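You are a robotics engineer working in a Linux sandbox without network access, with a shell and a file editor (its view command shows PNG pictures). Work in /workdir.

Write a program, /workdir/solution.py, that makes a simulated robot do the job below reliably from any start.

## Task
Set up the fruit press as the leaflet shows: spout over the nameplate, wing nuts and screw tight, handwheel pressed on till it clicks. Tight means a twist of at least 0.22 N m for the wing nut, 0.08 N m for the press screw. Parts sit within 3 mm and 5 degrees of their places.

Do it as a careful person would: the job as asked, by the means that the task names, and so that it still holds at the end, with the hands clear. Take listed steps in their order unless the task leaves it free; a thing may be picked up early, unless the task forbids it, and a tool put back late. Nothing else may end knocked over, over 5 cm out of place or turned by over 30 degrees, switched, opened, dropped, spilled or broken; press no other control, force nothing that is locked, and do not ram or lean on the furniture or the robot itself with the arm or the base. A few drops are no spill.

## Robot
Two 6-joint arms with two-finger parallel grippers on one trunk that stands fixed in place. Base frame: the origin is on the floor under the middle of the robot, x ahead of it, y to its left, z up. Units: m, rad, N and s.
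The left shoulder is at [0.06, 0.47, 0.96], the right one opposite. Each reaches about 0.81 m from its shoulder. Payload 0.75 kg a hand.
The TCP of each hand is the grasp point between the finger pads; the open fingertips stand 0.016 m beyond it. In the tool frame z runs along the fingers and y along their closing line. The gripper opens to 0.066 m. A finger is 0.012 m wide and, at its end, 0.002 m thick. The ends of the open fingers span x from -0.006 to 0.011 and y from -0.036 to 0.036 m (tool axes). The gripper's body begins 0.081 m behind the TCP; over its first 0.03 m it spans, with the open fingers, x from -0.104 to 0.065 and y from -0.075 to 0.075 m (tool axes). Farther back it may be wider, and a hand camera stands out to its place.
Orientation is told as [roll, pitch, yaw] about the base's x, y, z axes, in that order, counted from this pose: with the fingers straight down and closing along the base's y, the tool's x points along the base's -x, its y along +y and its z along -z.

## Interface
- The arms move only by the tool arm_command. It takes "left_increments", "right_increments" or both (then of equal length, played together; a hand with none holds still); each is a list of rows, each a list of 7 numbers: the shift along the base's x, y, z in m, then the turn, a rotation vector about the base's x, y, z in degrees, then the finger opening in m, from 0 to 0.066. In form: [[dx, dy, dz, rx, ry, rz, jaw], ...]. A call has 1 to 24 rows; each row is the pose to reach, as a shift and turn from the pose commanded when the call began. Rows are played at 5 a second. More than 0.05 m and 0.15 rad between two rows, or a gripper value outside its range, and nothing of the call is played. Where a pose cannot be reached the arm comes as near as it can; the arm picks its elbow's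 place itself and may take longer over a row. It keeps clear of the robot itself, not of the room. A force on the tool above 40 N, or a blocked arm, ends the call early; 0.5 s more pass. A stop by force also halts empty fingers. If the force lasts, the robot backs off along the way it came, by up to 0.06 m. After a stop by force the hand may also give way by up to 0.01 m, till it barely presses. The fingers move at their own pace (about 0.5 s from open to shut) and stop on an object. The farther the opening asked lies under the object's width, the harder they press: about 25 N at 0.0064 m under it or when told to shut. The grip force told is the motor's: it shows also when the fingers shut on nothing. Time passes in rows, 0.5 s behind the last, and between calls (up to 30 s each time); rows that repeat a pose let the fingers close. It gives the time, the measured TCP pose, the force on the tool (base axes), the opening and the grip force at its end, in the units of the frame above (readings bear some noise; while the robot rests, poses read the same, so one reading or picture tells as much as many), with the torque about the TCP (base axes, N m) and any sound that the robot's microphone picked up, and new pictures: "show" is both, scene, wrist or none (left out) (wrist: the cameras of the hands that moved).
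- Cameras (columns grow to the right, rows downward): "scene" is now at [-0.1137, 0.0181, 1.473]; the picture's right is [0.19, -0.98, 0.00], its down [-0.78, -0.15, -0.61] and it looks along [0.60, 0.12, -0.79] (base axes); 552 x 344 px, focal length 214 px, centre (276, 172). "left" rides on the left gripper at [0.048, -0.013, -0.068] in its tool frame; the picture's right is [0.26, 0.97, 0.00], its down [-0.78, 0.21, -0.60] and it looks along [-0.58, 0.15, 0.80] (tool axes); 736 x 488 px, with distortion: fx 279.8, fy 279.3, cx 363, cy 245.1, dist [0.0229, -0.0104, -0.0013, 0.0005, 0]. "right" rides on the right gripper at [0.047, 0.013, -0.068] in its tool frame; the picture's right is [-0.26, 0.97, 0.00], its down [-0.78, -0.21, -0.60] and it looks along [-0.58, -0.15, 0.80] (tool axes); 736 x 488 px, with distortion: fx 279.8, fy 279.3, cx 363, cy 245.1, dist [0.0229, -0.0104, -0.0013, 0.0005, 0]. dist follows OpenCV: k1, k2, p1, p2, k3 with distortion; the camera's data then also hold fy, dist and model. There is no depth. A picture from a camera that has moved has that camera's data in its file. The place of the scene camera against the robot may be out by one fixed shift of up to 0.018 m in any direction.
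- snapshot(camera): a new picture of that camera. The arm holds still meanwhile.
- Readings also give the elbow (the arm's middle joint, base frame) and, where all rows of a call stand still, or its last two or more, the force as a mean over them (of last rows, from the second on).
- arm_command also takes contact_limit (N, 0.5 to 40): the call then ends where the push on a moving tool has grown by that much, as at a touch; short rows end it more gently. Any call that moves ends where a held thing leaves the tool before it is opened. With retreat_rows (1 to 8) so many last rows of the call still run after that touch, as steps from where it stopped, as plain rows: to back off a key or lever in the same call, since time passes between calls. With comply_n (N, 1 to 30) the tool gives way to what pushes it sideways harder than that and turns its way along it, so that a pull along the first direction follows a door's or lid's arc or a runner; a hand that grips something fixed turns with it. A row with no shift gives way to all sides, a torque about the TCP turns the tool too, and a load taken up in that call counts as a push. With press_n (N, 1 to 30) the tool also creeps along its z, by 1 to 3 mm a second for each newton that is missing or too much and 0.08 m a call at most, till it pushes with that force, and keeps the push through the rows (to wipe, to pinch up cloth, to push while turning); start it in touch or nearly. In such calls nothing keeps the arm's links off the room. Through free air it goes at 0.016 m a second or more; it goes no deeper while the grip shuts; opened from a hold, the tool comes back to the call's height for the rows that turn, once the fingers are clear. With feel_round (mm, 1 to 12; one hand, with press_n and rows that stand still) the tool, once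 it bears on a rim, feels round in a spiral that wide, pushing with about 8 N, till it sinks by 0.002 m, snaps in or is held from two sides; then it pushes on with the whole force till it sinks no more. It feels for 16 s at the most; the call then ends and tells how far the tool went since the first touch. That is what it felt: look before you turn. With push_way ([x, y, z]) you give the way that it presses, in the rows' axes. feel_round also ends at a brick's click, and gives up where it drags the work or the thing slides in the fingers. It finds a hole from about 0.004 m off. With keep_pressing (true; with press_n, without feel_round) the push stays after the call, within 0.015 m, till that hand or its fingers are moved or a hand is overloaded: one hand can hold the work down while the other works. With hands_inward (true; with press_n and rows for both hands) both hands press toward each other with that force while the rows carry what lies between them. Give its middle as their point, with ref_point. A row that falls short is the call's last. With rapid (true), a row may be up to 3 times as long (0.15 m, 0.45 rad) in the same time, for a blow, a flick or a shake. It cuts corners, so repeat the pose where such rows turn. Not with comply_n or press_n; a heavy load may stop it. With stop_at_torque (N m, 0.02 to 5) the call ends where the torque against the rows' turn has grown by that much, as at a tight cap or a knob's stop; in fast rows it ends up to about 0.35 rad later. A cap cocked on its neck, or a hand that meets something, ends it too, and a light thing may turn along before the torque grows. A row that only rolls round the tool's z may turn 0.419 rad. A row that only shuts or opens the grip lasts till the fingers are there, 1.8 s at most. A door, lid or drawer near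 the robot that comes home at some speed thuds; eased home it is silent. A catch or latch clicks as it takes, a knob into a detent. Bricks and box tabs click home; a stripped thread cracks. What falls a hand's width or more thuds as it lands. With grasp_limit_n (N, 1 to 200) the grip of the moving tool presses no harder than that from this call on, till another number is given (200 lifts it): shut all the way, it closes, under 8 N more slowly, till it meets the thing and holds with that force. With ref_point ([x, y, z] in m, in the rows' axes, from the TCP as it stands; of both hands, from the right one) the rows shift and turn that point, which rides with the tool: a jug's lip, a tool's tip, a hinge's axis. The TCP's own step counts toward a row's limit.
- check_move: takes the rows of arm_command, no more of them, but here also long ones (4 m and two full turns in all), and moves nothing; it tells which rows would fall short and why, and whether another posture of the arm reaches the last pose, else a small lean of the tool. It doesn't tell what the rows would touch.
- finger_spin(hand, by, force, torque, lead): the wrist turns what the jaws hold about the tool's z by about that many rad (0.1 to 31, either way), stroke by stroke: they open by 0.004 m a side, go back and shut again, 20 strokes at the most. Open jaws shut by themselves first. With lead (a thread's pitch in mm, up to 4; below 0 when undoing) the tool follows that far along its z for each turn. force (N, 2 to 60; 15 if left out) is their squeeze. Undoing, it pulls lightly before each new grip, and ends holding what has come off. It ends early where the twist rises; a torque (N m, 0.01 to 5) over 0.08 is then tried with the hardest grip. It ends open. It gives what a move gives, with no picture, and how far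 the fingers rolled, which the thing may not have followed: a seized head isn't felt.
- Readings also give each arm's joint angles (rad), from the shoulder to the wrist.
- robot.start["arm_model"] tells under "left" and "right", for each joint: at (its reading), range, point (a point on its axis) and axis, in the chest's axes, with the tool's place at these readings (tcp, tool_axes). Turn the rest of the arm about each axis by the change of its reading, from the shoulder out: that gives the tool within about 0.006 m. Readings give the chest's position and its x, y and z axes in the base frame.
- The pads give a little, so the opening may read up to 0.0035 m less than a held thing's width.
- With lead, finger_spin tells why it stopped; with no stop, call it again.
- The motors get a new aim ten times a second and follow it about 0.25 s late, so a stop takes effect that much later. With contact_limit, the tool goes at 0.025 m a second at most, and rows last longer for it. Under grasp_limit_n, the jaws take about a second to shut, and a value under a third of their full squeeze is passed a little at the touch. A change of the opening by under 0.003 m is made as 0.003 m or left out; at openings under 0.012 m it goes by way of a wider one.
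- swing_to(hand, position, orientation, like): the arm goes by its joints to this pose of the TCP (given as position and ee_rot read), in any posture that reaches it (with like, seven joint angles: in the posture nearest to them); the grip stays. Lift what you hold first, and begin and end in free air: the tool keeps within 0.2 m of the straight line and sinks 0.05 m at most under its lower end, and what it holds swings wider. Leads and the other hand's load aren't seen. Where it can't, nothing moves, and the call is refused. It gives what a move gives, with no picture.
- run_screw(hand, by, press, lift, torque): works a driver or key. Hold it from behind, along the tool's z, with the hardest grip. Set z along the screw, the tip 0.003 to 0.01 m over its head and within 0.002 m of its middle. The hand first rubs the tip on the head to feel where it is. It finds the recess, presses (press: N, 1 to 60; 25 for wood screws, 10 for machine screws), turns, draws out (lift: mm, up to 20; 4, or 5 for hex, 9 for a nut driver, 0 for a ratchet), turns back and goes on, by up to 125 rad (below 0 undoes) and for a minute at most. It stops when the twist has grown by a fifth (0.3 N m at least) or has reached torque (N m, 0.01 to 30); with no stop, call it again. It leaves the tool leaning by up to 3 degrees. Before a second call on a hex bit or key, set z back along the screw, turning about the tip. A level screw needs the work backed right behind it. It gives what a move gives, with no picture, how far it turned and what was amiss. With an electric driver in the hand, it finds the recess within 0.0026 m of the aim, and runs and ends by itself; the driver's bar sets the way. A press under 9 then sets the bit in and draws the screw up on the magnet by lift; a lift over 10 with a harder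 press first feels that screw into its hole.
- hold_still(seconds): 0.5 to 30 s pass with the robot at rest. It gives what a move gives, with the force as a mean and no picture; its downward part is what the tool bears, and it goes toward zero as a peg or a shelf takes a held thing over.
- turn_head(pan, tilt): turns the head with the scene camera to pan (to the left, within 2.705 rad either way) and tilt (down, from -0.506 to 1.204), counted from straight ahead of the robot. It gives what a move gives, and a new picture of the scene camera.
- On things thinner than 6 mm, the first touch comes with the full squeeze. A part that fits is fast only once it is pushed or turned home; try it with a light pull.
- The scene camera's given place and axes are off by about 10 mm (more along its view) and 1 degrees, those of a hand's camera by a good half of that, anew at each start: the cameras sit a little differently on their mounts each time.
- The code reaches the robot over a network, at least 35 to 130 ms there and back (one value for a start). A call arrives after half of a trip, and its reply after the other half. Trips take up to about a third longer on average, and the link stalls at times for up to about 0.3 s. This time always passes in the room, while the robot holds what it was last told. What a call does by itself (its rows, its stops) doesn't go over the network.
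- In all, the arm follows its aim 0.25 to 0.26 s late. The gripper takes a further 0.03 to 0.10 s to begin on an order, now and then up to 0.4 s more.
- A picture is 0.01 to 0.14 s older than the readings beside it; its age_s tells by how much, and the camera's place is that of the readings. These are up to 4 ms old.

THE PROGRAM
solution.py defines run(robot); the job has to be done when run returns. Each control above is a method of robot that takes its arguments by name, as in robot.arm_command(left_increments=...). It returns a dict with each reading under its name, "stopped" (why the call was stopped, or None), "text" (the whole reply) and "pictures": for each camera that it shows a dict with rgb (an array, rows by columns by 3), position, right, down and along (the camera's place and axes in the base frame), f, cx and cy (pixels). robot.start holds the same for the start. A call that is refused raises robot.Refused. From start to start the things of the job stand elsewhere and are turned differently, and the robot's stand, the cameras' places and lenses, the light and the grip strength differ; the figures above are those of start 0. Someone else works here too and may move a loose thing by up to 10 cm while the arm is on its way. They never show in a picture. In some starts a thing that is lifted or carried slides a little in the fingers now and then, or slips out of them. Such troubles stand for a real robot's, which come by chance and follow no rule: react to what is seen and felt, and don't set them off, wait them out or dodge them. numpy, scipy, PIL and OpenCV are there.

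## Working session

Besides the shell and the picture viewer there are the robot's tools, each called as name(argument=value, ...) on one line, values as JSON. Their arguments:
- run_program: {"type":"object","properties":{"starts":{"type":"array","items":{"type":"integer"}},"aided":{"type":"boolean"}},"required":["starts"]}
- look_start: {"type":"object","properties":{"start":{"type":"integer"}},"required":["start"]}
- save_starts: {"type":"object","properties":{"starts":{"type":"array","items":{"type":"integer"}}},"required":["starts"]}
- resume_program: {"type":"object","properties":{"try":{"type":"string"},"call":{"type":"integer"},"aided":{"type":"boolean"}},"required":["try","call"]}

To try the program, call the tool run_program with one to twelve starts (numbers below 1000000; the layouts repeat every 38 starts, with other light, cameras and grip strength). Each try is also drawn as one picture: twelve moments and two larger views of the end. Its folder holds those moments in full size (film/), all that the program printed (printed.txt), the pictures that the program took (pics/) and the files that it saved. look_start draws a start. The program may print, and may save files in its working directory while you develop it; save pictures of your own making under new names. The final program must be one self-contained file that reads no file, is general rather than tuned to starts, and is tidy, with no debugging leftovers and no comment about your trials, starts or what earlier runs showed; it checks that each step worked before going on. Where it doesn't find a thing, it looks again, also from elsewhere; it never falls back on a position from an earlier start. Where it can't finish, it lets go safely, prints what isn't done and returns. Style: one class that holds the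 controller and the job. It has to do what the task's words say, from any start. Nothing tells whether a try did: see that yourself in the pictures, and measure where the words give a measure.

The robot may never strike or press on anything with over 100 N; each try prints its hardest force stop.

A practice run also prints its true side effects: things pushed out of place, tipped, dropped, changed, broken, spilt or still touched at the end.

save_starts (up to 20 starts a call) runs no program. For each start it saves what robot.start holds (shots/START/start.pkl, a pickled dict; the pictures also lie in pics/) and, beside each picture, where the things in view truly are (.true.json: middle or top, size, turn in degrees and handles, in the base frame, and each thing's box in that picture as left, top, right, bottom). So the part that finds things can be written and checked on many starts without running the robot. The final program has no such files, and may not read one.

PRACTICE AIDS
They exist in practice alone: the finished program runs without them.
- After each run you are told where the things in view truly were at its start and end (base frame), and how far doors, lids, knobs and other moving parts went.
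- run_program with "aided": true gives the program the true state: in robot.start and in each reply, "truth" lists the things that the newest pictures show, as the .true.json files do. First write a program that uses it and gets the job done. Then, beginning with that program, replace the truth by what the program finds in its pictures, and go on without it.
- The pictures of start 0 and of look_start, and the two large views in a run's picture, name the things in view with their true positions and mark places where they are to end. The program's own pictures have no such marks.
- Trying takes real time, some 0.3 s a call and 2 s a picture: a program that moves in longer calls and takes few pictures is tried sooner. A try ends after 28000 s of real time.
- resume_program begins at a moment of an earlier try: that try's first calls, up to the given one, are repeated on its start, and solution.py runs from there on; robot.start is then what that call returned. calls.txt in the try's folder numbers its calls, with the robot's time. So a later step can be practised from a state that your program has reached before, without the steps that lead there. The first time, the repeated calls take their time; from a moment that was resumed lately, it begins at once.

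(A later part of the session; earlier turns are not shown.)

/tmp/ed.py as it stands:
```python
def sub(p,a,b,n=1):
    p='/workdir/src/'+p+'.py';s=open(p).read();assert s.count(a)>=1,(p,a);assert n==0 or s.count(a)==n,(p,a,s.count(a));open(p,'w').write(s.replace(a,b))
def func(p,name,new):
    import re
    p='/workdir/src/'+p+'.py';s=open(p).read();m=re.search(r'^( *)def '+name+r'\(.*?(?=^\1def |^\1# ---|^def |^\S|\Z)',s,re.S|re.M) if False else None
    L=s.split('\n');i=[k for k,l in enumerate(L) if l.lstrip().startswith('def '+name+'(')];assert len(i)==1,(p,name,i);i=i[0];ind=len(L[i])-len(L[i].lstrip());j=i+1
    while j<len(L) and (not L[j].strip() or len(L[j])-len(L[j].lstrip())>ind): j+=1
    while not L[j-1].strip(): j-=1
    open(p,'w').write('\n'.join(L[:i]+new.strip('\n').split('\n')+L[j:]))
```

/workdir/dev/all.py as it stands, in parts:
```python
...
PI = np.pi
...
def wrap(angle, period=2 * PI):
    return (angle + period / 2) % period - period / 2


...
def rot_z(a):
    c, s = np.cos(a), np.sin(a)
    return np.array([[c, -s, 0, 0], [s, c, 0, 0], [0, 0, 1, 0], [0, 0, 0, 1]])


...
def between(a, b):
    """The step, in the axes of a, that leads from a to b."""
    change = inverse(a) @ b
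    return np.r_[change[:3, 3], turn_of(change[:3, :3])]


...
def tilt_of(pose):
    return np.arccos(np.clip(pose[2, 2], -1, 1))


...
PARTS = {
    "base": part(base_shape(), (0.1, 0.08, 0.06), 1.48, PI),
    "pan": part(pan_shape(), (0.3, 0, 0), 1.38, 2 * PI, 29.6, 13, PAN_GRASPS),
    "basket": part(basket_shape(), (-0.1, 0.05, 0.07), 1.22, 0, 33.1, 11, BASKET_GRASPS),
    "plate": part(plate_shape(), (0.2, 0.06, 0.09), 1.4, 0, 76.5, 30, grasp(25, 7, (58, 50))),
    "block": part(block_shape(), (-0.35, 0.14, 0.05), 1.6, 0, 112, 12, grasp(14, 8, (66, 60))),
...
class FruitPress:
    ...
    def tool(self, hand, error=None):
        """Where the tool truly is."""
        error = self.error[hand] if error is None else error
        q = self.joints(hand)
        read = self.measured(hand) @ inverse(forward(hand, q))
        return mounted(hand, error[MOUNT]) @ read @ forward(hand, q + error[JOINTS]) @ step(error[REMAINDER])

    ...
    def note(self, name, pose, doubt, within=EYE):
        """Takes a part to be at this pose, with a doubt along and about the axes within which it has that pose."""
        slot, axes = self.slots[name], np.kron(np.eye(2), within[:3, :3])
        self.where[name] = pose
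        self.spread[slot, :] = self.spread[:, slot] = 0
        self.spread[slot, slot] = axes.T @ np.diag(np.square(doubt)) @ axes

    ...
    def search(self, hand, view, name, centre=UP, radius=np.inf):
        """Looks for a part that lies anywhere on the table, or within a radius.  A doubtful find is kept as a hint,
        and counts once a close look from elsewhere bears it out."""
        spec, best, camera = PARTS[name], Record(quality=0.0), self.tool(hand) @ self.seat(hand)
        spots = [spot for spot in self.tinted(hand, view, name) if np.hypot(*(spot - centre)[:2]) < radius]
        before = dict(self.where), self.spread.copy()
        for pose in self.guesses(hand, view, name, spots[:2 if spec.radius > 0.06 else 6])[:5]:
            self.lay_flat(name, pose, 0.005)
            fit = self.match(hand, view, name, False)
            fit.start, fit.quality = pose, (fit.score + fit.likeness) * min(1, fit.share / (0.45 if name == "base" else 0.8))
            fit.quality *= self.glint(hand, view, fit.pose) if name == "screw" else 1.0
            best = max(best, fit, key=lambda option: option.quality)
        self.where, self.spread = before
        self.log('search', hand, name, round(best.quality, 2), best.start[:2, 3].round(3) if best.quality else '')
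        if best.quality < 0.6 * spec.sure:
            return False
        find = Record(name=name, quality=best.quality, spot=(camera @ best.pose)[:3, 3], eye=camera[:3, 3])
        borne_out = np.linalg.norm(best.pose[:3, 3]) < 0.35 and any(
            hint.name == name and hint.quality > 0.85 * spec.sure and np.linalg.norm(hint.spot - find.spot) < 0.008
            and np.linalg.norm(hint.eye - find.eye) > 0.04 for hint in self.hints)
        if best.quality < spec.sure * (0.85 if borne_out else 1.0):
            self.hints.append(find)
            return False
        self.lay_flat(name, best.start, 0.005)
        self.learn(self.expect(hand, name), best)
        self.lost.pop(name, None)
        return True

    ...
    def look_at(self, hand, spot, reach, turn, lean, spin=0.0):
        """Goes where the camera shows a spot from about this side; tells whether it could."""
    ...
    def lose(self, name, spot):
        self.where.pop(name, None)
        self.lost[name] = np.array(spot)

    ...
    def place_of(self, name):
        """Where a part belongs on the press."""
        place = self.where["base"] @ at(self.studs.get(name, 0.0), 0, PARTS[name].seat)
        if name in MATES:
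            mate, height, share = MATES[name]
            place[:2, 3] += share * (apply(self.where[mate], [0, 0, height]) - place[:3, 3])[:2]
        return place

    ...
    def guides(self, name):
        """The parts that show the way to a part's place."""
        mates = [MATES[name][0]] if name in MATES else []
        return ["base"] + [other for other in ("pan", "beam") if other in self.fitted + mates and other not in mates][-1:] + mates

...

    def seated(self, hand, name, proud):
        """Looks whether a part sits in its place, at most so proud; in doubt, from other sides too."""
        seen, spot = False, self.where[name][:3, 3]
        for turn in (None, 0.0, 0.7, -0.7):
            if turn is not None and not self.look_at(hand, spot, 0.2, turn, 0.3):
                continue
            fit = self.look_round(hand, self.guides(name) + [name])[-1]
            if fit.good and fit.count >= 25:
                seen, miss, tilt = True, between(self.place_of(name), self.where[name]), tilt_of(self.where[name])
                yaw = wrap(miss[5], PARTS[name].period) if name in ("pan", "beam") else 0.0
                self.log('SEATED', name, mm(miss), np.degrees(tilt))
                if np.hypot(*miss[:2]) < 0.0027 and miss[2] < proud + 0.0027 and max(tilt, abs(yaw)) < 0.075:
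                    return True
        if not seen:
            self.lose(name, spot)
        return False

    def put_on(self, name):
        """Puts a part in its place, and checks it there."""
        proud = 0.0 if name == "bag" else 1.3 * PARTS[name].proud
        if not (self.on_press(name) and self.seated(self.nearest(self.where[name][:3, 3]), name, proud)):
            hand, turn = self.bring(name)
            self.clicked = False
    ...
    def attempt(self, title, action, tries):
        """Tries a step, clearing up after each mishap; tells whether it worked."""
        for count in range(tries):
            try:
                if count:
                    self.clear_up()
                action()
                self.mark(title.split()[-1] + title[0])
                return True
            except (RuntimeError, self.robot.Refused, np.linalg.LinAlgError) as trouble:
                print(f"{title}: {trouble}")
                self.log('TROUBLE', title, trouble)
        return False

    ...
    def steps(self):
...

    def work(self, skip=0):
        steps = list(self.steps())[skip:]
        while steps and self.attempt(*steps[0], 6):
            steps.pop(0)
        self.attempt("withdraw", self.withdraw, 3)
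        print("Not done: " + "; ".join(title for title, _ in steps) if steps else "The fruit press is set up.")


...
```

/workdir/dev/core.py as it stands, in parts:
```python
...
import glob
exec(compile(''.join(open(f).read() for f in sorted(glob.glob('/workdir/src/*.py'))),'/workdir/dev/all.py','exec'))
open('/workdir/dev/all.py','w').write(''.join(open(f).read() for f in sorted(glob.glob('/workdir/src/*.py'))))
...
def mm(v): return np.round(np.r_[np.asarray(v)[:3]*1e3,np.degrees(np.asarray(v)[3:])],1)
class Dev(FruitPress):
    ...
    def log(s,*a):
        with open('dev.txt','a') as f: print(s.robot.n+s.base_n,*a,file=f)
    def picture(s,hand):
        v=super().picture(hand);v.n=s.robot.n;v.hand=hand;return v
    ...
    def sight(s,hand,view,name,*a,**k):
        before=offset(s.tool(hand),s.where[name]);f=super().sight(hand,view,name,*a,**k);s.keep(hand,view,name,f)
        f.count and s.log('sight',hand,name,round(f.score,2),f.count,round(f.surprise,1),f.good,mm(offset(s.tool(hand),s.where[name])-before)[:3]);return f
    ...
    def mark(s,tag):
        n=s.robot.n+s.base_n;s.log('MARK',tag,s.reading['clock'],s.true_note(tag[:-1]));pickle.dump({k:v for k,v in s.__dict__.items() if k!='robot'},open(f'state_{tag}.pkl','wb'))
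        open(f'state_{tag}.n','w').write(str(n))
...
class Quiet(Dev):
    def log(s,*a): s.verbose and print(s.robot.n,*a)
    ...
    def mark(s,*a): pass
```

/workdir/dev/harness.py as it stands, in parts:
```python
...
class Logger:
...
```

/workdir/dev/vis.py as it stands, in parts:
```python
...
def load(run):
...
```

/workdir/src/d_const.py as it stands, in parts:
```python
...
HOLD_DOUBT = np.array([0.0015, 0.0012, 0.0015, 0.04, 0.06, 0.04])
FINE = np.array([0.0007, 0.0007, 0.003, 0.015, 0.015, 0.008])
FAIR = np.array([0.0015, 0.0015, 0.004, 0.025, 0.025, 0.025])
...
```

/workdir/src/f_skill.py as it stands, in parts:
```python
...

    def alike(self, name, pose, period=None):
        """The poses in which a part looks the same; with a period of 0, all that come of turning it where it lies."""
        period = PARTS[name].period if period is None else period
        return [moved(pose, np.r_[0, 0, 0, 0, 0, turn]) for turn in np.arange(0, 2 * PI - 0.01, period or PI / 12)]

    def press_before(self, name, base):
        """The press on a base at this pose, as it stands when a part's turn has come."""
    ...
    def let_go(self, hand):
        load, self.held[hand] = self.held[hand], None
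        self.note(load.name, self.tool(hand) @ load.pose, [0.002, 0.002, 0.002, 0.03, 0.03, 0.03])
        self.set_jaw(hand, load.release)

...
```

```bash
cd /workdir; cat dev/ed.py dev/sum.py dev/two.sh dev/t6.py dev/harness.py; du -sh runs; df -h /workdir | tail -1
```

```text
def sub(p,a,b,n=1):
    p='/workdir/src/'+p+'.py';s=open(p).read();assert s.count(a)>=1,(p,a);assert n==0 or s.count(a)==n,(p,a,s.count(a));open(p,'w').write(s.replace(a,b))
def func(p,name,new):
    import re
    p='/workdir/src/'+p+'.py';s=open(p).read();m=re.search(r'^( *)def '+name+r'\(.*?(?=^\1def |^\1# ---|^def |^\S|\Z)',s,re.S|re.M) if False else None
    L=s.split('\n');i=[k for k,l in enumerate(L) if l.lstrip().startswith('def '+name+'(')];assert len(i)==1,(p,name,i);i=i[0];ind=len(L[i])-len(L[i].lstrip());j=i+1
    while j<len(L) and (not L[j].strip() or len(L[j])-len(L[j].lstrip())>ind): j+=1
    while not L[j-1].strip(): j-=1
    open(p,'w').write('\n'.join(L[:i]+new.strip('\n').split('\n')+L[j:]))
import sys,glob,re
for d in sorted(glob.glob(f'/workdir/runs/{sys.argv[1]}_*'),key=lambda d:int(d.split('start')[1])):
    S=int(d.split('start')[1]);L=open(d+'/dev.txt').read().split('\n');out=[]
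    for l in L:
        if ' TROUBLE ' in l: out.append(l.replace(' TROUBLE ',':').replace('put on the ','').strip())
        if 'heard' in l and 'snap' not in l: out.append(l.split()[0]+':'+re.search(r"heard: [^']*",l).group(0))
    M=[l.split() for l in L if ' MARK ' in l]
    print(S,f'(L{S%38})',M[-1][0] if M else '',M[-2][2] if len(M)>1 else '','|',' ; '.join(out))
export OMP_NUM_THREADS=1 OPENBLAS_NUM_THREADS=1; cd /workdir/dev; (python3 $1 0 $2 > /tmp/o1 2>&1 & python3 $1 1 $2 >/tmp/o2 2>&1; wait); cat /tmp/o1 /tmp/o2
import sys; sys.path.insert(0,'/workdir/dev')
from core import *
from exp import draw_plan
for S in (list(range(38)) if len(sys.argv)<3 else eval(sys.argv[2]))[int(sys.argv[1])::2]:
  st=pickle.load(open(f'/workdir/shots/{S}/start.pkl','rb'));s=FruitPress(Record(start=st))
  P=truth_poses(S)
  if S==25: P['nut2']=at(.559,-.082,TABLE,2.2)
  if S==26: P['nut2']=at(.52,.554,TABLE,-2.16)
  s.table=hull_of(P)
  for n,p in P.items(): s.note(n,p,[.001]*6)
  t=time.time();print(S,end=' ');studs=[-.1,.1]
  goal=s.where['base'];goal=s.plan_tow() if s.out_of_reach(goal)>0 or s.overhang(goal)>.01 else goal;poses=s.tow_way(goal)
  print('tow',mm(offset(s.where['base'],goal))[[0,1,5]].astype(int),end=' ')
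  box=s.boxed_in(goal)
  for name in box+[n for n in s.in_way(poses) if n not in box]:
      c=s.plan_carry(name,[],0,poses)
      if c.cost==np.inf: print(name,'STUCK',end=' ');continue
      print(f'{name}{"#"*(name in box)}>{c.cost:.1f}',end=' ');s.where[name]=c.goal
  for k in range(20):
      if s.out_of_reach(s.where['base'])<0 and np.linalg.norm(s.next_pull(s.where['base'],goal)[1])<.025: break
      side,way=s.next_pull(s.where['base'],goal);h,g=s.plan_pull(side,way);print(h[0] if h else 'X',end='');s.where['base']=s.towed(s.where['base'],side,way)[-1]
  draw_plan(S,P,s,Record(poses=poses));print(' |',end=' ')
  for name in ORDER:
    spec=PARTS[name];o=''
    for k in range(3):
      c=s.plan_carry(name,[q for x in (studs if name[:3]=='nut' else [0]) for q in s.alike(name,s.where['base']@at(x,0,spec.seat+spec.proud),0 if name in THREADS else None)],spec.entry-spec.proud+.012)
      if c.cost==np.inf: o+='FAIL';break
      o+=f'{c.hand[0]}{c.cost:.1f}'+('*' if c.way.drawback>.5 else '')+('' if c.last else '>');s.where[name]=c.goal
      if c.last: break
    if len(o)>4 or o=='FAIL' or c.cost>2.6: print(name,o,end=' ')
    if name[:3]=='nut':
      x=min(studs,key=lambda x:np.linalg.norm(apply(s.where['base'],[x,0,0])-s.where[name][:3,3]));studs.remove(x);s.studs[name]=x
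    s.where[name]=s.place_of(name)
  print(flush=True)
import pickle,cv2,numpy as np,time,traceback
np.set_printoptions(precision=4,suppress=True,linewidth=170)
class Logger:
    "robot proxy: logs all calls for offline replay"
    def __init__(s,robot):
        s._r=robot;s.Refused=robot.Refused;s.start=robot.start;s.log=[];s.truth={};s._f=open('log.pkl','wb');s.n=-1;s._note('start',{},robot.start)
    def _note(s,name,kw,r):
        s.n+=1;r=dict(r);pics=r.get('pictures') or {}
        for c,p in pics.items(): cv2.imwrite(f'im{s.n:04d}_{c}.png',p['rgb'][:,:,::-1])
        r['pictures']={c:{k:v for k,v in p.items() if k!='rgb'} for c,p in pics.items()}
        pickle.dump((name,kw,r),s._f);s._f.flush()
    def __getattr__(s,name):
        def f(**kw):
            r=getattr(s._r,name)(**kw);s._note(name,kw,r);return r
        return f
def readlog(run):
    import glob
    d=glob.glob(f'/workdir/runs/{run}*')[0];L=[]
    with open(d+'/log.pkl','rb') as f:
        try:
            while 1: L.append(pickle.load(f))
        except EOFError: pass
    return d,L
def withpics(d,L,n):
    r=dict(L[n][2]);r['pictures']={c:{**p,'rgb':cv2.imread(f'{d}/im{n:04d}_{c}.png')[:,:,::-1].copy()} for c,p in r['pictures'].items()};return r
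class End(BaseException): pass
class Replay:
    class Refused(Exception): pass
    def __init__(s,run,until=10**9): s.d,s.L=readlog(run);s.n=0;s.until=until;s.start=withpics(s.d,s.L,0)
    def __getattr__(s,name):
        def f(**kw):
            s.n+=1
            if s.n>=len(s.L) or s.n>s.until: raise End()
            if s.L[s.n][0]!=name: print('DIVERGED at',s.n,name,s.L[s.n][0]);raise End()
            return withpics(s.d,s.L,s.n)
        return f
NAMES={'press base':'base','juice pan':'pan','slatted basket':'basket','apple pulp bag':'bag','pressing plate':'plate','thrust block':'block','press beam':'beam','wing nut':'nut','press screw':'screw','handwheel':'wheel','screw holder':'holder'}
def mosaic(ims,out='/workdir/dev/v.png',cols=3):
    H=max(i.shape[0] for i in ims);W=max(i.shape[1] for i in ims)
    ims=[cv2.copyMakeBorder(i,0,H-i.shape[0],0,W-i.shape[1],cv2.BORDER_CONSTANT) for i in ims]
    while len(ims)%cols: ims.append(ims[0]*0)
    cv2.imwrite(out,np.vstack([np.hstack(ims[i:i+cols]) for i in range(0,len(ims),cols)]))
def overlay(rgb,pixels,scale=2,box=None,label='',centre=None):
    im=cv2.resize(rgb[:,:,::-1],None,fx=scale,fy=scale,interpolation=cv2.INTER_CUBIC)
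    for u in pixels: cv2.circle(im,tuple(((u+.5)*scale*8-4).astype(int)),7,(0,255,0),-1,cv2.LINE_AA,3)
    if box:
        c=np.array(centre)*scale if centre is not None else (pixels.min(0)+pixels.max(0))/2*scale if len(pixels) else np.array([300,200])
        im=cv2.getRectSubPix(im,box,tuple(map(float,c)))
    im=cv2.rotate(im,cv2.ROTATE_180);cv2.putText(im,str(label),(3,14),0,.5,(0,255,255),1);return im
3.8G	runs
/dev/vda        252G  5.4G   76G   7% /
```

```bash
cd /workdir; cat > dev/build.py <<'EOF'
"assembles the self-contained solution from src/"
import glob,re,sys,ast
text='\n\n'.join(open(f).read().strip('\n')+'\n' for f in sorted(glob.glob('/workdir/src/*.py')))
text='\n'.join(l for l in text.split('\n') if not l.lstrip().startswith(('self.log(','self.mark(')))
text=text.replace('def work(self, skip=0):','def work(self):').replace('list(self.steps())[skip:]','list(self.steps())')
text=re.sub(r'\n{3,}(?=    \S)','\n\n',text);text=re.sub(r'\n{4,}','\n\n\n',text)
ast.parse(text);assert 'mm(' not in text and '.log(\'' not in text
out=sys.argv[1] if len(sys.argv)>1 else '/workdir/solution.py'
open(out,'w').write(text);print(out,len(text.split('\n')),'lines; longest',max(map(len,text.split('\n'))))
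EOF
cat > dev/stub.py <<'EOF'
import sys; sys.path.insert(0,'/workdir/dev')
from core import *
def run(robot):
    Dev(Logger(robot)).work()
EOF
cd dev; python3 - <<'EOF'
from ed import *
sub('f_skill','self.note(load.name, self.tool(hand) @ load.pose, [0.002, 0.002, 0.002, 0.03, 0.03, 0.03])','self.note(load.name, self.tool(hand) @ load.pose, [0.002, 0.002, 0.002, 0.03, 0.03, 0.06])')
func('f_skill','alike','''
    def alike(self, name, pose, period=None):
        """The poses in which a part looks the same; with a period of 0, all that come of turning it about its axis."""
        period = PARTS[name].period if period is None else period
        return [pose @ rot_z(turn) for turn in np.arange(0, 2 * PI - 0.01, period or PI / 12)]
''')
func('g_job','seated','''
    def seated(self, hand, name, proud):
        """Looks whether a part sits in its place, at most so proud; in doubt, from other sides too."""
        seen, start = False, self.where[name]
        for turn in (None, 0.0, 0.7, -0.7):
            if turn is not None and not self.look_at(hand, start[:3, 3], 0.2, turn, 0.3):
                continue
            view = self.picture(hand)
            fit = [self.sight(hand, view, other, 0.65) for other in self.guides(name) + [name]][-1]
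            if not fit.good and not seen and turn is not None:
                self.note(name, start, STRAY)
                fit = self.sight(hand, view, name, 0.65)
            if fit.good and fit.count >= 25:
                seen, miss, tilt = True, between(self.place_of(name), self.where[name]), tilt_of(self.where[name])
                yaw = wrap(miss[5], PARTS[name].period) if name in ("pan", "beam") else 0.0
                self.log('SEATED', name, mm(miss), np.degrees(tilt))
                if np.hypot(*miss[:2]) < 0.0027 and miss[2] < proud + 0.0027 and max(tilt, abs(yaw)) < 0.075:
                    return True
        if not seen:
            self.lose(name, start[:3, 3])
        return False
''')
sub('d_const','FINE = np','STRAY = np.array([0.006, 0.006, 0.006, 0.1, 0.1, 0.15])\nFINE = np')
EOF
python3 build.py /tmp/sol.py; cat t15.py; ls ../runs | tail -30 | tr '\n' ' '
```

```text
/tmp/sol.py 1870 lines; longest 137
from sv import *
os.chdir('/tmp')
RUNS=sorted(glob.glob('/workdir/runs/034_start*')+glob.glob('/workdir/runs/035_start*'))
class T(FruitPress):
    def log(s,*a): pass
    def picture(s,h): return s.v
for r in RUNS[int(sys.argv[1])::2]:
    d,L=readlog(r.split('/')[-1]);L=L[:34 if '132' in r else 27 if '035' in r else None];st=withpics(d,L,0);s=T(Record(start=st));S=int(r.split('start')[1]);P=truth_poses(S);P.update(truth_of(d,L));t=time.time();cal=set();print(S,end=' ')
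    for h,rd,p,i in views(d,L):
        s.reading=rd;s.drift(h);s.v=v=prepare(p);v.keen=prepare(p,2)
        if h not in cal and s.find_fingers(h,v): cal.add(h)
        s.scan(h)
    out=[]
    for n in PARTS:
        if n not in s.where: out.append(n+' MISSING'+str([(round(h.quality,2),round(np.linalg.norm(h.spot-P[n][:3,3]),2)) for h in s.hints if h.name==n]));continue
        e=min((offset(P[m],s.where[n])[:3] for m in P if m.rstrip('12')==n.rstrip('12')),key=np.linalg.norm)
        if n=='base': e0=e
        if np.linalg.norm(e-e0)>.012: out.append(f'{n} {mm(e)}')
    print(round(time.time()-t),'s votes',round(s.votes*np.sign(np.cos(yaw_of(P['base'])-yaw_of(s.where['base']))),1),*out)
034_start55 034_start57 034_start61 034_start63 034_start64 034_start66 034_start75 035_start114 035_start117 035_start124 035_start132 036_start117 037_start114 037_start115 037_start116 037_start118 037_start124 037_start132 038_start152 038_start154 038_start156 038_start157 038_start158 038_start159 038_start160 038_start161 038_start162 038_start163 038_start164 038_start165 
```

run_program(starts=[190,192,193,194,195,198,200,201,202,204,205,206], aided=true)

```text
start 190: the program ran to its end; ended at 865 s after 619 calls; force stops 0; side effects: none; picture: runs/039_start190/film.png
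truly, at the start (base frame, m): press base middle [0.58, 0.089, 0.833], turned -100.0 degrees; juice pan middle [0.633, 0.355, 0.752], turned 106.0 degrees; slatted basket middle [0.67, -0.123, 0.775], turned -87.0 degrees; apple pulp bag middle [0.675, -0.282, 0.77], turned 57.0 degrees; pressing plate middle [0.631, 0.525, 0.763], turned 24.0 degrees; thrust block middle [0.44, 0.34, 0.753], turned 38.0 degrees; press beam middle [0.412, 0.063, 0.752], turned -98.0 degrees; wing nut middle [0.43, 0.501, 0.75], turned -102.0 degrees; wing nut middle [0.482, -0.371, 0.75], turned -67.0 degrees; press screw middle [0.555, -0.255, 0.751], turned 173.0 degrees; handwheel middle [0.436, -0.142, 0.75], turned 169.0 degrees; screw holder middle [0.546, -0.175, 0.765], turned -90.0 degrees
truly, at the end (base frame, m): press base middle [0.424, 0.083, 0.833], turned -143.0 degrees; juice pan middle [0.414, 0.094, 0.782], turned -143.0 degrees; slatted basket middle [0.425, 0.082, 0.809], turned -33.0 degrees; apple pulp bag middle [0.425, 0.084, 0.804], turned 148.0 degrees; pressing plate middle [0.426, 0.081, 0.839], turned -28.0 degrees; thrust block middle [0.426, 0.08, 0.865], turned 16.0 degrees; press beam middle [0.424, 0.082, 0.902], turned 37.0 degrees; wing nut middle [0.344, 0.023, 0.916], turned 112.0 degrees; wing nut middle [0.482, -0.371, 0.75], turned -67.0 degrees; press screw middle [0.555, -0.255, 0.751], turned 173.0 degrees; handwheel middle [0.436, -0.142, 0.75], turned 169.0 degrees
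put on the bag: the bag does not sit in its place
put on the nut2: there is no way to carry the nut2
put on the nut2: there is no way to carry the nut2
put on the nut2: there is no way to carry the nut2
put on the nut2: there is no way to carry the nut2
put on the nut2: there is no way to carry the nut2
put on the nut2: there is no way to carry the nut2
Not done: put on the nut2; tighten the nut2; put on the screw; tighten the screw; put on the wheel; press the handwheel home

start 192: the program ran to its end; ended at 1318 s after 830 calls; force stops 0; side effects: none; picture: runs/039_start192/film.png
truly, at the start (base frame, m): press base middle [0.519, 0.024, 0.833], turned 106.0 degrees; juice pan middle [0.526, 0.359, 0.752], turned 165.0 degrees; slatted basket middle [0.424, -0.214, 0.775], turned 32.0 degrees; apple pulp bag middle [0.58, -0.381, 0.77], turned -79.0 degrees; pressing plate middle [0.329, 0.408, 0.763], turned 174.0 degrees; thrust block middle [0.334, 0.309, 0.753], turned -134.0 degrees; press beam middle [0.301, 0.027, 0.752], turned -89.0 degrees; wing nut middle [0.342, 0.211, 0.75], turned 28.0 degrees; wing nut middle [0.453, -0.412, 0.75], turned -7.0 degrees; press screw middle [0.296, -0.438, 0.751], turned 91.0 degrees; handwheel middle [0.297, -0.279, 0.75], turned 5.0 degrees; screw holder middle [0.396, -0.325, 0.765], turned -90.0 degrees; fruit press leaflet middle [0.762, -0.027, 0.873], turned -93.0 degrees
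truly, at the end (base frame, m): press base middle [0.378, 0.032, 0.833], turned 84.0 degrees; juice pan middle [0.394, 0.029, 0.782], turned 83.0 degrees; slatted basket middle [0.379, 0.033, 0.809], turned 97.0 degrees; pressing plate middle [0.379, 0.032, 0.839], turned 132.0 degrees; thrust block middle [0.379, 0.031, 0.865], turned -158.0 degrees; press beam middle [0.378, 0.031, 0.902], turned -97.0 degrees; wing nut middle [0.389, 0.131, 0.916], turned -125.0 degrees; wing nut middle [0.367, -0.068, 0.916], turned 40.0 degrees; press screw middle [0.378, 0.031, 0.913], turned -127.0 degrees; handwheel middle [0.378, 0.031, 0.944], turned 146.0 degrees; screw holder middle [0.396, -0.325, 0.765], turned -90.0 degrees
The fruit press is set up.

start 193: the program ran to its end; ended at 1288 s after 832 calls; force stops 0; side effects: none; picture: runs/039_start193/film.png
truly, at the start (base frame, m): press base middle [0.472, -0.047, 0.833], turned -94.0 degrees; juice pan middle [0.5, 0.214, 0.752], turned -94.0 degrees; slatted basket middle [0.543, -0.264, 0.775], turned -104.0 degrees; apple pulp bag middle [0.608, -0.479, 0.77], turned -80.0 degrees; pressing plate middle [0.306, 0.26, 0.763], turned -142.0 degrees; thrust block middle [0.513, 0.42, 0.753], turned 62.0 degrees; press beam middle [0.319, 0.003, 0.752], turned -87.0 degrees; wing nut middle [0.393, -0.245, 0.75], turned 51.0 degrees; press screw middle [0.279, -0.245, 0.751], turned 129.0 degrees; handwheel middle [0.315, -0.487, 0.75], turned -1.0 degrees; screw holder middle [0.396, -0.325, 0.765], turned -90.0 degrees; juice pitcher middle [0.802, -0.471, 0.815], turned -70.0 degrees; fruit press leaflet middle [0.765, -0.035, 0.873], turned -87.0 degrees
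truly, at the end (base frame, m): press base middle [0.4, -0.049, 0.833], turned -90.0 degrees; juice pan middle [0.387, -0.049, 0.782], turned -90.0 degrees; slatted basket middle [0.401, -0.049, 0.809], turned -70.0 degrees; apple pulp bag middle [0.401, -0.049, 0.804], turned -50.0 degrees; pressing plate middle [0.401, -0.05, 0.839], turned 55.0 degrees; thrust block middle [0.401, -0.049, 0.865], turned -12.0 degrees; press beam middle [0.401, -0.049, 0.902], turned 90.0 degrees; wing nut middle [0.4, -0.149, 0.916], turned -150.0 degrees; wing nut middle [0.401, 0.051, 0.916], turned 18.0 degrees; press screw middle [0.401, -0.049, 0.913], turned 165.0 degrees; handwheel middle [0.401, -0.049, 0.944], turned 165.0 degrees; screw holder middle [0.396, -0.325, 0.765], turned -90.0 degrees
The fruit press is set up.

start 194: the program ran to its end; ended at 1354 s after 874 calls; force stops 0; side effects: none; picture: runs/039_start194/film.png
truly, at the start (base frame, m): press base middle [0.545, 0.11, 0.833], turned 179.0 degrees; juice pan middle [0.567, 0.346, 0.752], turned -70.0 degrees; slatted basket middle [0.563, -0.133, 0.775], turned 79.0 degrees; apple pulp bag middle [0.591, -0.344, 0.77], turned 70.0 degrees; pressing plate middle [0.471, 0.524, 0.763], turned 61.0 degrees; thrust block middle [0.411, 0.34, 0.753], turned -18.0 degrees; press beam middle [0.355, 0.072, 0.752], turned 99.0 degrees; wing nut middle [0.312, 0.312, 0.75], turned 70.0 degrees; wing nut middle [0.325, -0.167, 0.75], turned 101.0 degrees; press screw middle [0.437, -0.346, 0.751], turned 159.0 degrees; handwheel middle [0.393, -0.145, 0.75], turned 31.0 degrees; screw holder middle [0.446, -0.225, 0.765], turned -90.0 degrees
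truly, at the end (base frame, m): press base middle [0.351, 0.032, 0.833], turned -125.0 degrees; juice pan middle [0.34, 0.04, 0.782], turned -127.0 degrees; slatted basket middle [0.352, 0.033, 0.809], turned 116.0 degrees; pressing plate middle [0.353, 0.031, 0.839], turned 4.0 degrees; thrust block middle [0.354, 0.031, 0.865], turned -56.0 degrees; press beam middle [0.352, 0.032, 0.902], turned 55.0 degrees; wing nut middle [0.409, 0.113, 0.916], turned 75.0 degrees; wing nut middle [0.293, -0.05, 0.916], turned -138.0 degrees; press screw middle [0.352, 0.032, 0.913], turned -120.0 degrees; handwheel middle [0.352, 0.032, 0.944], turned -5.0 degrees; screw holder middle [0.446, -0.225, 0.765], turned -90.0 degrees
The fruit press is set up.

start 195: the program ran to its end; ended at 960 s after 558 calls; force stops 0; side effects: none; picture: runs/039_start195/film.png
truly, at the start (base frame, m): press base middle [0.505, 0.006, 0.833], turned -81.0 degrees; juice pan middle [0.503, 0.265, 0.752], turned -171.0 degrees; slatted basket middle [0.551, -0.459, 0.775], turned 118.0 degrees; apple pulp bag middle [0.245, -0.339, 0.77], turned -127.0 degrees; pressing plate middle [0.438, 0.467, 0.763], turned 75.0 degrees; thrust block middle [0.313, 0.291, 0.753], turned -109.0 degrees; press beam middle [0.298, 0.126, 0.752], turned 65.0 degrees; wing nut middle [0.361, -0.104, 0.75], turned 7.0 degrees; wing nut middle [0.343, -0.043, 0.75], turned -23.0 degrees; press screw middle [0.327, -0.476, 0.751], turned -132.0 degrees; handwheel middle [0.276, -0.169, 0.75], turned 168.0 degrees; screw holder middle [0.396, -0.325, 0.765], turned -90.0 degrees; fruit press leaflet middle [0.749, -0.143, 0.873], turned -95.0 degrees
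truly, at the end (base frame, m): press base middle [0.386, -0.064, 0.833], turned -70.0 degrees; juice pan middle [0.373, -0.07, 0.782], turned -70.0 degrees; slatted basket middle [0.388, -0.068, 0.809], turned -164.0 degrees; apple pulp bag middle [0.247, -0.341, 0.77], turned -122.0 degrees; pressing plate middle [0.387, -0.066, 0.797], turned -119.0 degrees; thrust block middle [0.313, 0.291, 0.753], turned -109.0 degrees; press beam middle [0.509, 0.39, 0.752], turned 180.0 degrees; wing nut middle [0.306, -0.269, 0.75], turned 45.0 degrees; wing nut middle [0.562, -0.285, 0.75], turned 22.0 degrees; press screw middle [0.327, -0.476, 0.751], turned -132.0 degrees; handwheel middle [0.276, -0.169, 0.75], turned 168.0 degrees; screw holder middle [0.396, -0.325, 0.765], turned -90.0 degrees
put on the bag: the bag does not sit in its place
put on the bag: there is no way to carry the bag
put on the bag: the bag does not go into its place
put on the bag: the bag does not go into its place
put on the bag: the bag does not go into its place
put on the bag: the bag does not go into its place
Not done: put on the bag; put on the plate; put on the block; put on the beam; put on the nut1; tighten the nut1; put on the nut2; tighten the nut2; put on the screw; tighten the screw; put on the wheel; press the handwheel home

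start 198: the program ran to its end; ended at 1403 s after 902 calls; force stops 0; side effects: none; picture: runs/039_start198/film.png
truly, at the start (base frame, m): press base middle [0.461, -0.066, 0.833], turned 73.0 degrees; juice pan middle [0.476, 0.267, 0.752], turned -38.0 degrees; slatted basket middle [0.523, -0.295, 0.775], turned 83.0 degrees; apple pulp bag middle [0.542, -0.502, 0.77], turned -175.0 degrees; pressing plate middle [0.317, 0.458, 0.763], turned 115.0 degrees; thrust block middle [0.235, 0.274, 0.753], turned 81.0 degrees; press beam middle [0.246, 0.073, 0.752], turned 123.0 degrees; wing nut middle [0.584, 0.117, 0.75], turned -38.0 degrees; wing nut middle [0.245, -0.198, 0.75], turned -82.0 degrees; press screw middle [0.223, -0.118, 0.751], turned -51.0 degrees; handwheel middle [0.332, -0.471, 0.75], turned -147.0 degrees; screw holder middle [0.346, -0.325, 0.765], turned -90.0 degrees; fruit press leaflet middle [0.733, 0.02, 0.873], turned -90.0 degrees
truly, at the end (base frame, m): press base middle [0.4, -0.039, 0.833], turned 100.0 degrees; juice pan middle [0.415, -0.038, 0.782], turned 100.0 degrees; slatted basket middle [0.4, -0.039, 0.809], turned 150.0 degrees; pressing plate middle [0.401, -0.04, 0.839], turned -86.0 degrees; thrust block middle [0.402, -0.04, 0.865], turned -93.0 degrees; press beam middle [0.4, -0.04, 0.902], turned -80.0 degrees; wing nut middle [0.382, 0.059, 0.916], turned -64.0 degrees; press screw middle [0.4, -0.04, 0.913], turned 116.0 degrees; handwheel middle [0.4, -0.04, 0.944], turned 20.0 degrees; screw holder middle [0.346, -0.325, 0.765], turned -90.0 degrees
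put on the screw: the hand was stopped
The fruit press is set up.

start 200: the program ran to its end; ended at 1506 s after 964 calls; force stops 0; side effects: none; picture: runs/039_start200/film.png
truly, at the start (base frame, m): press base middle [0.6, 0.171, 0.833], turned -107.0 degrees; juice pan middle [0.62, 0.433, 0.752], turned -85.0 degrees; slatted basket middle [0.638, -0.076, 0.775], turned 79.0 degrees; apple pulp bag middle [0.405, -0.237, 0.77], turned -9.0 degrees; pressing plate middle [0.462, 0.443, 0.763], turned -80.0 degrees; thrust block middle [0.365, 0.397, 0.753], turned 100.0 degrees; press beam middle [0.386, 0.161, 0.752], turned -92.0 degrees; wing nut middle [0.497, 0.59, 0.75], turned 36.0 degrees; wing nut middle [0.402, -0.327, 0.75], turned 10.0 degrees; press screw middle [0.445, -0.05, 0.751], turned -171.0 degrees; handwheel middle [0.693, -0.209, 0.75], turned 72.0 degrees; screw holder middle [0.496, -0.175, 0.765], turned -90.0 degrees
truly, at the end (base frame, m): press base middle [0.379, 0.057, 0.833], turned -96.0 degrees; juice pan middle [0.365, 0.061, 0.782], turned -98.0 degrees; slatted basket middle [0.379, 0.058, 0.809], turned 75.0 degrees; pressing plate middle [0.379, 0.057, 0.839], turned -130.0 degrees; thrust block middle [0.378, 0.057, 0.865], turned 67.0 degrees; press beam middle [0.379, 0.057, 0.902], turned -96.0 degrees; wing nut middle [0.389, 0.157, 0.916], turned -65.0 degrees; wing nut middle [0.368, -0.042, 0.916], turned 31.0 degrees; press screw middle [0.379, 0.057, 0.913], turned 174.0 degrees; handwheel middle [0.379, 0.057, 0.944], turned 40.0 degrees
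put on the pan: the pan does not sit in its place
put on the bag: the bag does not sit in its place
put on the beam: the arm was stopped on its way
The fruit press is set up.

start 201: the program ran to its end; ended at 705 s after 479 calls; force stops 0; side effects: none; picture: runs/039_start201/film.png
truly, at the start (base frame, m): press base middle [0.434, -0.075, 0.833], turned 13.0 degrees; juice pan middle [0.502, 0.197, 0.752], turned 176.0 degrees; slatted basket middle [0.479, -0.322, 0.775], turned 6.0 degrees; apple pulp bag middle [0.518, -0.438, 0.77], turned 4.0 degrees; pressing plate middle [0.34, 0.486, 0.763], turned -127.0 degrees; thrust block middle [0.278, 0.171, 0.753], turned -168.0 degrees; press beam middle [0.234, -0.064, 0.752], turned 100.0 degrees; wing nut middle [0.265, 0.11, 0.75], turned 178.0 degrees; wing nut middle [0.273, -0.216, 0.75], turned -158.0 degrees; press screw middle [0.254, -0.39, 0.751], turned 57.0 degrees; handwheel middle [0.272, -0.291, 0.75], turned 101.0 degrees; screw holder middle [0.346, -0.275, 0.765], turned -90.0 degrees; juice pitcher middle [0.752, -0.422, 0.815], turned -70.0 degrees; fruit press leaflet middle [0.7, -0.011, 0.873], turned -88.0 degrees
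truly, at the end (base frame, m): press base middle [0.326, -0.058, 0.833], turned 73.0 degrees; juice pan middle [0.342, -0.062, 0.782], turned 74.0 degrees; slatted basket middle [0.327, -0.058, 0.809], turned 31.0 degrees; apple pulp bag middle [0.327, -0.058, 0.804], turned 15.0 degrees; pressing plate middle [0.327, -0.06, 0.839], turned -112.0 degrees; thrust block middle [0.327, -0.06, 0.865], turned -137.0 degrees; press beam middle [0.326, -0.057, 0.902], turned 73.0 degrees; wing nut middle [0.265, 0.11, 0.75], turned 178.0 degrees; wing nut middle [0.236, 0.042, 0.75], turned 66.0 degrees; press screw middle [0.254, -0.39, 0.751], turned 57.0 degrees; handwheel middle [0.272, -0.291, 0.75], turned 101.0 degrees; screw holder middle [0.346, -0.275, 0.765], turned -90.0 degrees
put on the nut1: the hand was stopped
put on the nut1: the hand was stopped
put on the nut1: the hand was stopped
put on the nut1: the hand was stopped
put on the nut1: the hand was stopped
put on the nut1: the hand was stopped
Not done: put on the nut1; tighten the nut1; put on the nut2; tighten the nut2; put on the screw; tighten the screw; put on the wheel; press the handwheel home

start 202: the program ran to its end; ended at 1410 s after 906 calls; force stops 0; side effects: none; picture: runs/039_start202/film.png
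truly, at the start (base frame, m): press base middle [0.522, 0.006, 0.833], turned -91.0 degrees; juice pan middle [0.568, 0.414, 0.752], turned 41.0 degrees; slatted basket middle [0.694, -0.235, 0.775], turned -50.0 degrees; apple pulp bag middle [0.565, -0.419, 0.77], turned -12.0 degrees; pressing plate middle [0.366, 0.413, 0.763], turned -95.0 degrees; thrust block middle [0.383, 0.214, 0.753], turned 167.0 degrees; press beam middle [0.337, -0.029, 0.752], turned -70.0 degrees; wing nut middle [0.656, 0.143, 0.75], turned -120.0 degrees; wing nut middle [0.487, -0.213, 0.75], turned 157.0 degrees; press screw middle [0.46, -0.346, 0.751], turned 45.0 degrees; handwheel middle [0.343, -0.408, 0.75], turned -37.0 degrees; screw holder middle [0.446, -0.275, 0.765], turned -90.0 degrees
truly, at the end (base frame, m): press base middle [0.37, -0.051, 0.833], turned -93.0 degrees; juice pan middle [0.356, -0.05, 0.782], turned -93.0 degrees; slatted basket middle [0.372, -0.051, 0.809], turned -67.0 degrees; apple pulp bag middle [0.371, -0.05, 0.804], turned 16.0 degrees; pressing plate middle [0.372, -0.051, 0.839], turned 77.0 degrees; thrust block middle [0.372, -0.052, 0.865], turned -178.0 degrees; press beam middle [0.371, -0.05, 0.902], turned -93.0 degrees; wing nut middle [0.376, 0.049, 0.916], turned 119.0 degrees; wing nut middle [0.365, -0.151, 0.916], turned -152.0 degrees; press screw middle [0.371, -0.05, 0.913], turned 162.0 degrees; handwheel middle [0.371, -0.05, 0.944], turned 5.0 degrees; screw holder middle [0.446, -0.275, 0.765], turned -90.0 degrees
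The fruit press is set up.

start 204: the program ran to its end; ended at 1312 s after 856 calls; force stops 0; side effects: none; picture: runs/039_start204/film.png
truly, at the start (base frame, m): press base middle [0.494, -0.041, 0.833], turned -83.0 degrees; juice pan middle [0.516, 0.209, 0.752], turned -97.0 degrees; slatted basket middle [0.659, -0.373, 0.775], turned -81.0 degrees; apple pulp bag middle [0.403, -0.501, 0.77], turned 79.0 degrees; pressing plate middle [0.534, 0.438, 0.763], turned 124.0 degrees; thrust block middle [0.345, 0.409, 0.753], turned -11.0 degrees; press beam middle [0.317, -0.012, 0.752], turned -69.0 degrees; wing nut middle [0.381, 0.236, 0.75], turned 73.0 degrees; wing nut middle [0.352, -0.188, 0.75], turned 99.0 degrees; press screw middle [0.621, -0.221, 0.751], turned -175.0 degrees; handwheel middle [0.51, -0.467, 0.75], turned -41.0 degrees; screw holder middle [0.446, -0.325, 0.765], turned -90.0 degrees
truly, at the end (base frame, m): press base middle [0.421, -0.026, 0.833], turned -46.0 degrees; juice pan middle [0.411, -0.035, 0.782], turned -45.0 degrees; slatted basket middle [0.422, -0.025, 0.809], turned 20.0 degrees; apple pulp bag middle [0.423, -0.024, 0.804], turned 133.0 degrees; pressing plate middle [0.423, -0.025, 0.839], turned -43.0 degrees; thrust block middle [0.423, -0.025, 0.865], turned -164.0 degrees; press beam middle [0.422, -0.026, 0.902], turned 134.0 degrees; wing nut middle [0.351, 0.046, 0.916], turned 151.0 degrees; wing nut middle [0.49, -0.097, 0.916], turned 61.0 degrees; press screw middle [0.422, -0.026, 0.913], turned -150.0 degrees; handwheel middle [0.422, -0.026, 0.944], turned 11.0 degrees; screw holder middle [0.446, -0.325, 0.765], turned -90.0 degrees
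The fruit press is set up.

start 205: the program ran to its end; ended at 908 s after 453 calls; force stops 0; side effects: none; picture: runs/039_start205/film.png
truly, at the start (base frame, m): press base middle [0.58, -0.104, 0.833], turned -90.0 degrees; juice pan middle [0.633, 0.193, 0.752], turned -89.0 degrees; slatted basket middle [0.611, -0.341, 0.775], turned -142.0 degrees; apple pulp bag middle [0.608, -0.535, 0.77], turned 101.0 degrees; pressing plate middle [0.513, 0.378, 0.763], turned 8.0 degrees; thrust block middle [0.473, 0.091, 0.753], turned -21.0 degrees; press beam middle [0.407, -0.162, 0.752], turned -87.0 degrees; wing nut middle [0.439, -0.001, 0.75], turned 35.0 degrees; wing nut middle [0.45, -0.608, 0.75], turned -117.0 degrees; press screw middle [0.414, -0.367, 0.751], turned -74.0 degrees; handwheel middle [0.462, -0.484, 0.75], turned -50.0 degrees; screw holder middle [0.496, -0.375, 0.765], turned -90.0 degrees
truly, at the end (base frame, m): press base middle [0.434, -0.11, 0.833], turned -51.0 degrees; juice pan middle [0.493, 0.118, 0.774], turned -40.0 degrees; slatted basket middle [0.611, -0.341, 0.775], turned -142.0 degrees; apple pulp bag middle [0.608, -0.535, 0.77], turned 101.0 degrees; pressing plate middle [0.513, 0.378, 0.763], turned 8.0 degrees; thrust block middle [0.473, 0.09, 0.753], turned -21.0 degrees; press beam middle [0.522, -0.582, 0.752], turned 158.0 degrees; wing nut middle [0.521, -0.522, 0.75], turned 0.0 degrees; wing nut middle [0.45, -0.608, 0.75], turned -117.0 degrees; press screw middle [0.414, -0.367, 0.751], turned -74.0 degrees; handwheel middle [0.462, -0.484, 0.75], turned -50.0 degrees; screw holder middle [0.496, -0.375, 0.765], turned -90.0 degrees
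put on the pan: not found: pan
put on the pan: not found: pan
put on the pan: not found: pan
put on the pan: not found: pan
put on the pan: not found: pan
put on the pan: not found: pan
Not done: put on the pan; put on the basket; put on the bag; put on the plate; put on the block; put on the beam; put on the nut1; tighten the nut1; put on the nut2; tighten the nut2; put on the screw; tighten the screw; put on the wheel; press the handwheel home

start 206: the program ran to its end; ended at 1379 s after 864 calls; force stops 0; side effects: none; picture: runs/039_start206/film.png
truly, at the start (base frame, m): press base middle [0.466, 0.028, 0.833], turned -91.0 degrees; juice pan middle [0.574, 0.345, 0.752], turned 2.0 degrees; slatted basket middle [0.618, -0.191, 0.775], turned 106.0 degrees; apple pulp bag middle [0.646, -0.415, 0.77], turned 122.0 degrees; pressing plate middle [0.441, 0.507, 0.763], turned -134.0 degrees; thrust block middle [0.453, 0.241, 0.753], turned 67.0 degrees; press beam middle [0.333, 0.062, 0.752], turned 94.0 degrees; wing nut middle [0.399, -0.144, 0.75], turned -135.0 degrees; press screw middle [0.444, -0.398, 0.751], turned -164.0 degrees; handwheel middle [0.368, -0.231, 0.75], turned 56.0 degrees; screw holder middle [0.446, -0.275, 0.765], turned -90.0 degrees
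truly, at the end (base frame, m): press base middle [0.361, 0.026, 0.833], turned -87.0 degrees; juice pan middle [0.347, 0.023, 0.782], turned -87.0 degrees; slatted basket middle [0.363, 0.026, 0.809], turned 92.0 degrees; pressing plate middle [0.363, 0.026, 0.839], turned 172.0 degrees; thrust block middle [0.362, 0.026, 0.865], turned 40.0 degrees; press beam middle [0.362, 0.025, 0.902], turned 93.0 degrees; wing nut middle [0.367, -0.074, 0.916], turned 59.0 degrees; wing nut middle [0.356, 0.126, 0.916], turned 37.0 degrees; press screw middle [0.362, 0.025, 0.913], turned 177.0 degrees; handwheel middle [0.362, 0.025, 0.944], turned 133.0 degrees; screw holder middle [0.446, -0.275, 0.765], turned -90.0 degrees
tighten the nut1: the hand does not come to rest at the nut1
The fruit press is set up.
```

```bash
cd /workdir; python3 dev/sum.py 039; grep -n "SEATED bag" runs/039_*/dev.txt; grep -h "MARK platep\|MARK blockp\|MARK basketp" runs/039_*/dev.txt | cut -c1-90
```

```text
190 (L0) 619 nut1t | 306:bag the bag does not sit in its place ; 596:nut2 there is no way to carry the nut2 ; 602:nut2 there is no way to carry the nut2 ; 606:nut2 there is no way to carry the nut2 ; 610:nut2 there is no way to carry the nut2 ; 614:nut2 there is no way to carry the nut2 ; 618:nut2 there is no way to carry the nut2
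192 (L2) 830 homep | 
193 (L3) 832 homep | 
194 (L4) 874 homep | 
195 (L5) 558 basketp | 293:bag the bag does not sit in its place ; 304:bag there is no way to carry the bag ; 380:bag the bag does not go into its place ; 434:bag the bag does not go into its place ; 488:bag the bag does not go into its place ; 540:bag the bag does not go into its place
198 (L8) 902 homep | 711:screw the hand was stopped
200 (L10) 964 homep | 221:pan the pan does not sit in its place ; 352:bag the bag does not sit in its place ; 438:heard: thud ; 438:beam the arm was stopped on its way
201 (L11) 479 beamp | 396:nut1 the hand was stopped ; 412:nut1 the hand was stopped ; 428:nut1 the hand was stopped ; 444:nut1 the hand was stopped ; 461:nut1 the hand was stopped ; 477:nut1 the hand was stopped
202 (L12) 906 homep | 
204 (L14) 856 homep | 
205 (L15) 453 nameplatef | 216:pan not found: pan ; 268:pan not found: pan ; 314:pan not found: pan ; 360:pan not found: pan ; 406:pan not found: pan ; 452:pan not found: pan
206 (L16) 864 homep | 512:tighten the nut1 the hand does not come to rest at the nut1
runs/039_start190/dev.txt:279:304 SEATED bag [  -2.6   -1.3    0.7    0.5    0.3 -119.8] 0.5279466740838717
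runs/039_start190/dev.txt:289:314 SEATED bag [  -2.5   -0.7    1.3    0.3    0.1 -119.8] 0.3672820944332678
runs/039_start192/dev.txt:229:231 SEATED bag [  2.   -0.2  -0.5   0.8   0.4 -15. ] 0.9307852083147307
runs/039_start193/dev.txt:213:201 SEATED bag [ -0.   -0.4  -0.7  -1.3   1.4 119.9] 1.6755925940090677
runs/039_start194/dev.txt:236:260 SEATED bag [ -1.3  -0.1  -0.   -0.9   0.1 179.7] 0.7845154101889659
runs/039_start195/dev.txt:254:293 SEATED bag [  -1.     0.9    3.9    6.6    2.9 -120.9] 5.940988611327321
runs/039_start195/dev.txt:266:304 SEATED bag [  -1.8   -4.8   -8.1   10.7   -1.  -117.2] 8.922888829183814
runs/039_start198/dev.txt:216:230 SEATED bag [  0.6  -0.1  -0.4   1.4   1.2 -60.1] 1.8113915459395775
runs/039_start200/dev.txt:272:352 SEATED bag [ -2.4   1.9  -4.3   2.2   1.4 -59.7] 2.5013399498145965
runs/039_start200/dev.txt:279:361 SEATED bag [ -1.3   2.3  -3.1   2.6   1.1 -60.2] 2.702512908446057
runs/039_start201/dev.txt:246:281 SEATED bag [  0.    0.2   0.1   1.1   1.3 -60.1] 1.6884252209689883
runs/039_start202/dev.txt:268:264 SEATED bag [ -0.9  -0.8  -1.3  -1.3   1.3 120.7] 1.6083529067418043
runs/039_start204/dev.txt:227:210 SEATED bag [ -0.6   0.7   0.2  -0.4   0.8 120. ] 0.9431000009740368
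runs/039_start206/dev.txt:265:217 SEATED bag [ -0.4   1.    0.6  -0.6   0.6 120.3] 0.839882582997546
259 MARK basketp 375.1 [([-2.2, 0.5, 109.0], 0.809, 0)]
352 MARK platep 485.7 [([-0.1, 1.4, 115.0], 0.839, 0)]
384 MARK blockp 523.1 [([-0.3, 2.8, 158.0], 0.865, 0)]
189 MARK basketp 295.8 [([1.1, -0.9, 14.0], 0.809, 0)]
277 MARK platep 404.8 [([0.1, -1.0, 49.0], 0.839, 0)]
306 MARK blockp 439.9 [([0.1, -1.0, 119.0], 0.865, 0)]
163 MARK basketp 254.1 [([1.0, 1.0, 20.0], 0.809, 0)]
247 MARK platep 353.5 [([1.0, 1.0, 145.0], 0.839, 0)]
281 MARK blockp 397.3 [([0.0, 0.0, 78.0], 0.865, 0)]
218 MARK basketp 334.1 [([0.0, 0.0, -118.0], 0.809, 0)]
296 MARK platep 427.4 [([-1.2, 1.6, 130.0], 0.839, 0)]
332 MARK blockp 468.4 [([-0.4, 2.2, 70.0], 0.865, 0)]
256 MARK basketp 391.2 [([0.3, 0.9, -93.0], 0.809, 0)]
190 MARK basketp 292.2 [([0.0, 0.0, 50.0], 0.809, 0)]
264 MARK platep 387.4 [([-1.2, -0.8, 174.0], 0.839, 0)]
295 MARK blockp 431.3 [([-1.2, -0.8, 167.0], 0.865, 0)]
313 MARK basketp 450.7 [([-1.1, 0.9, 171.0], 0.809, 0)]
396 MARK platep 562.7 [([0.0, 0.0, -34.0], 0.839, 0)]
426 MARK blockp 600.3 [([0.0, 0.0, 163.0], 0.865, 0)]
238 MARK basketp 354.4 [([0.3, -1.0, -42.0], 0.809, 0)]
320 MARK platep 449.6 [([-1.6, -1.5, 175.0], 0.839, 0)]
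353 MARK blockp 488.3 [([-1.6, -1.5, 150.0], 0.865, 0)]
228 MARK basketp 365.1 [([-0.1, 1.0, 26.0], 0.809, 0)]
305 MARK platep 462.5 [([-0.1, 2.0, 169.0], 0.839, 0)]
350 MARK blockp 516.2 [([0.9, 1.1, -85.0], 0.865, 0)]
161 MARK basketp 259.4 [([-0.8, 1.2, 65.0], 0.809, 0)]
252 MARK platep 372.2 [([0.2, 1.0, 3.0], 0.839, 0)]
287 MARK blockp 417.4 [([0.2, 1.0, -118.0], 0.865, 0)]
182 MARK basketp 302.8 [([-0.9, 1.1, 179.0], 0.809, 0)]
257 MARK platep 397.5 [([-0.9, 1.1, -102.0], 0.839, 0)]
288 MARK blockp 431.9 [([-0.9, 1.1, 127.0], 0.865, 0)]
```

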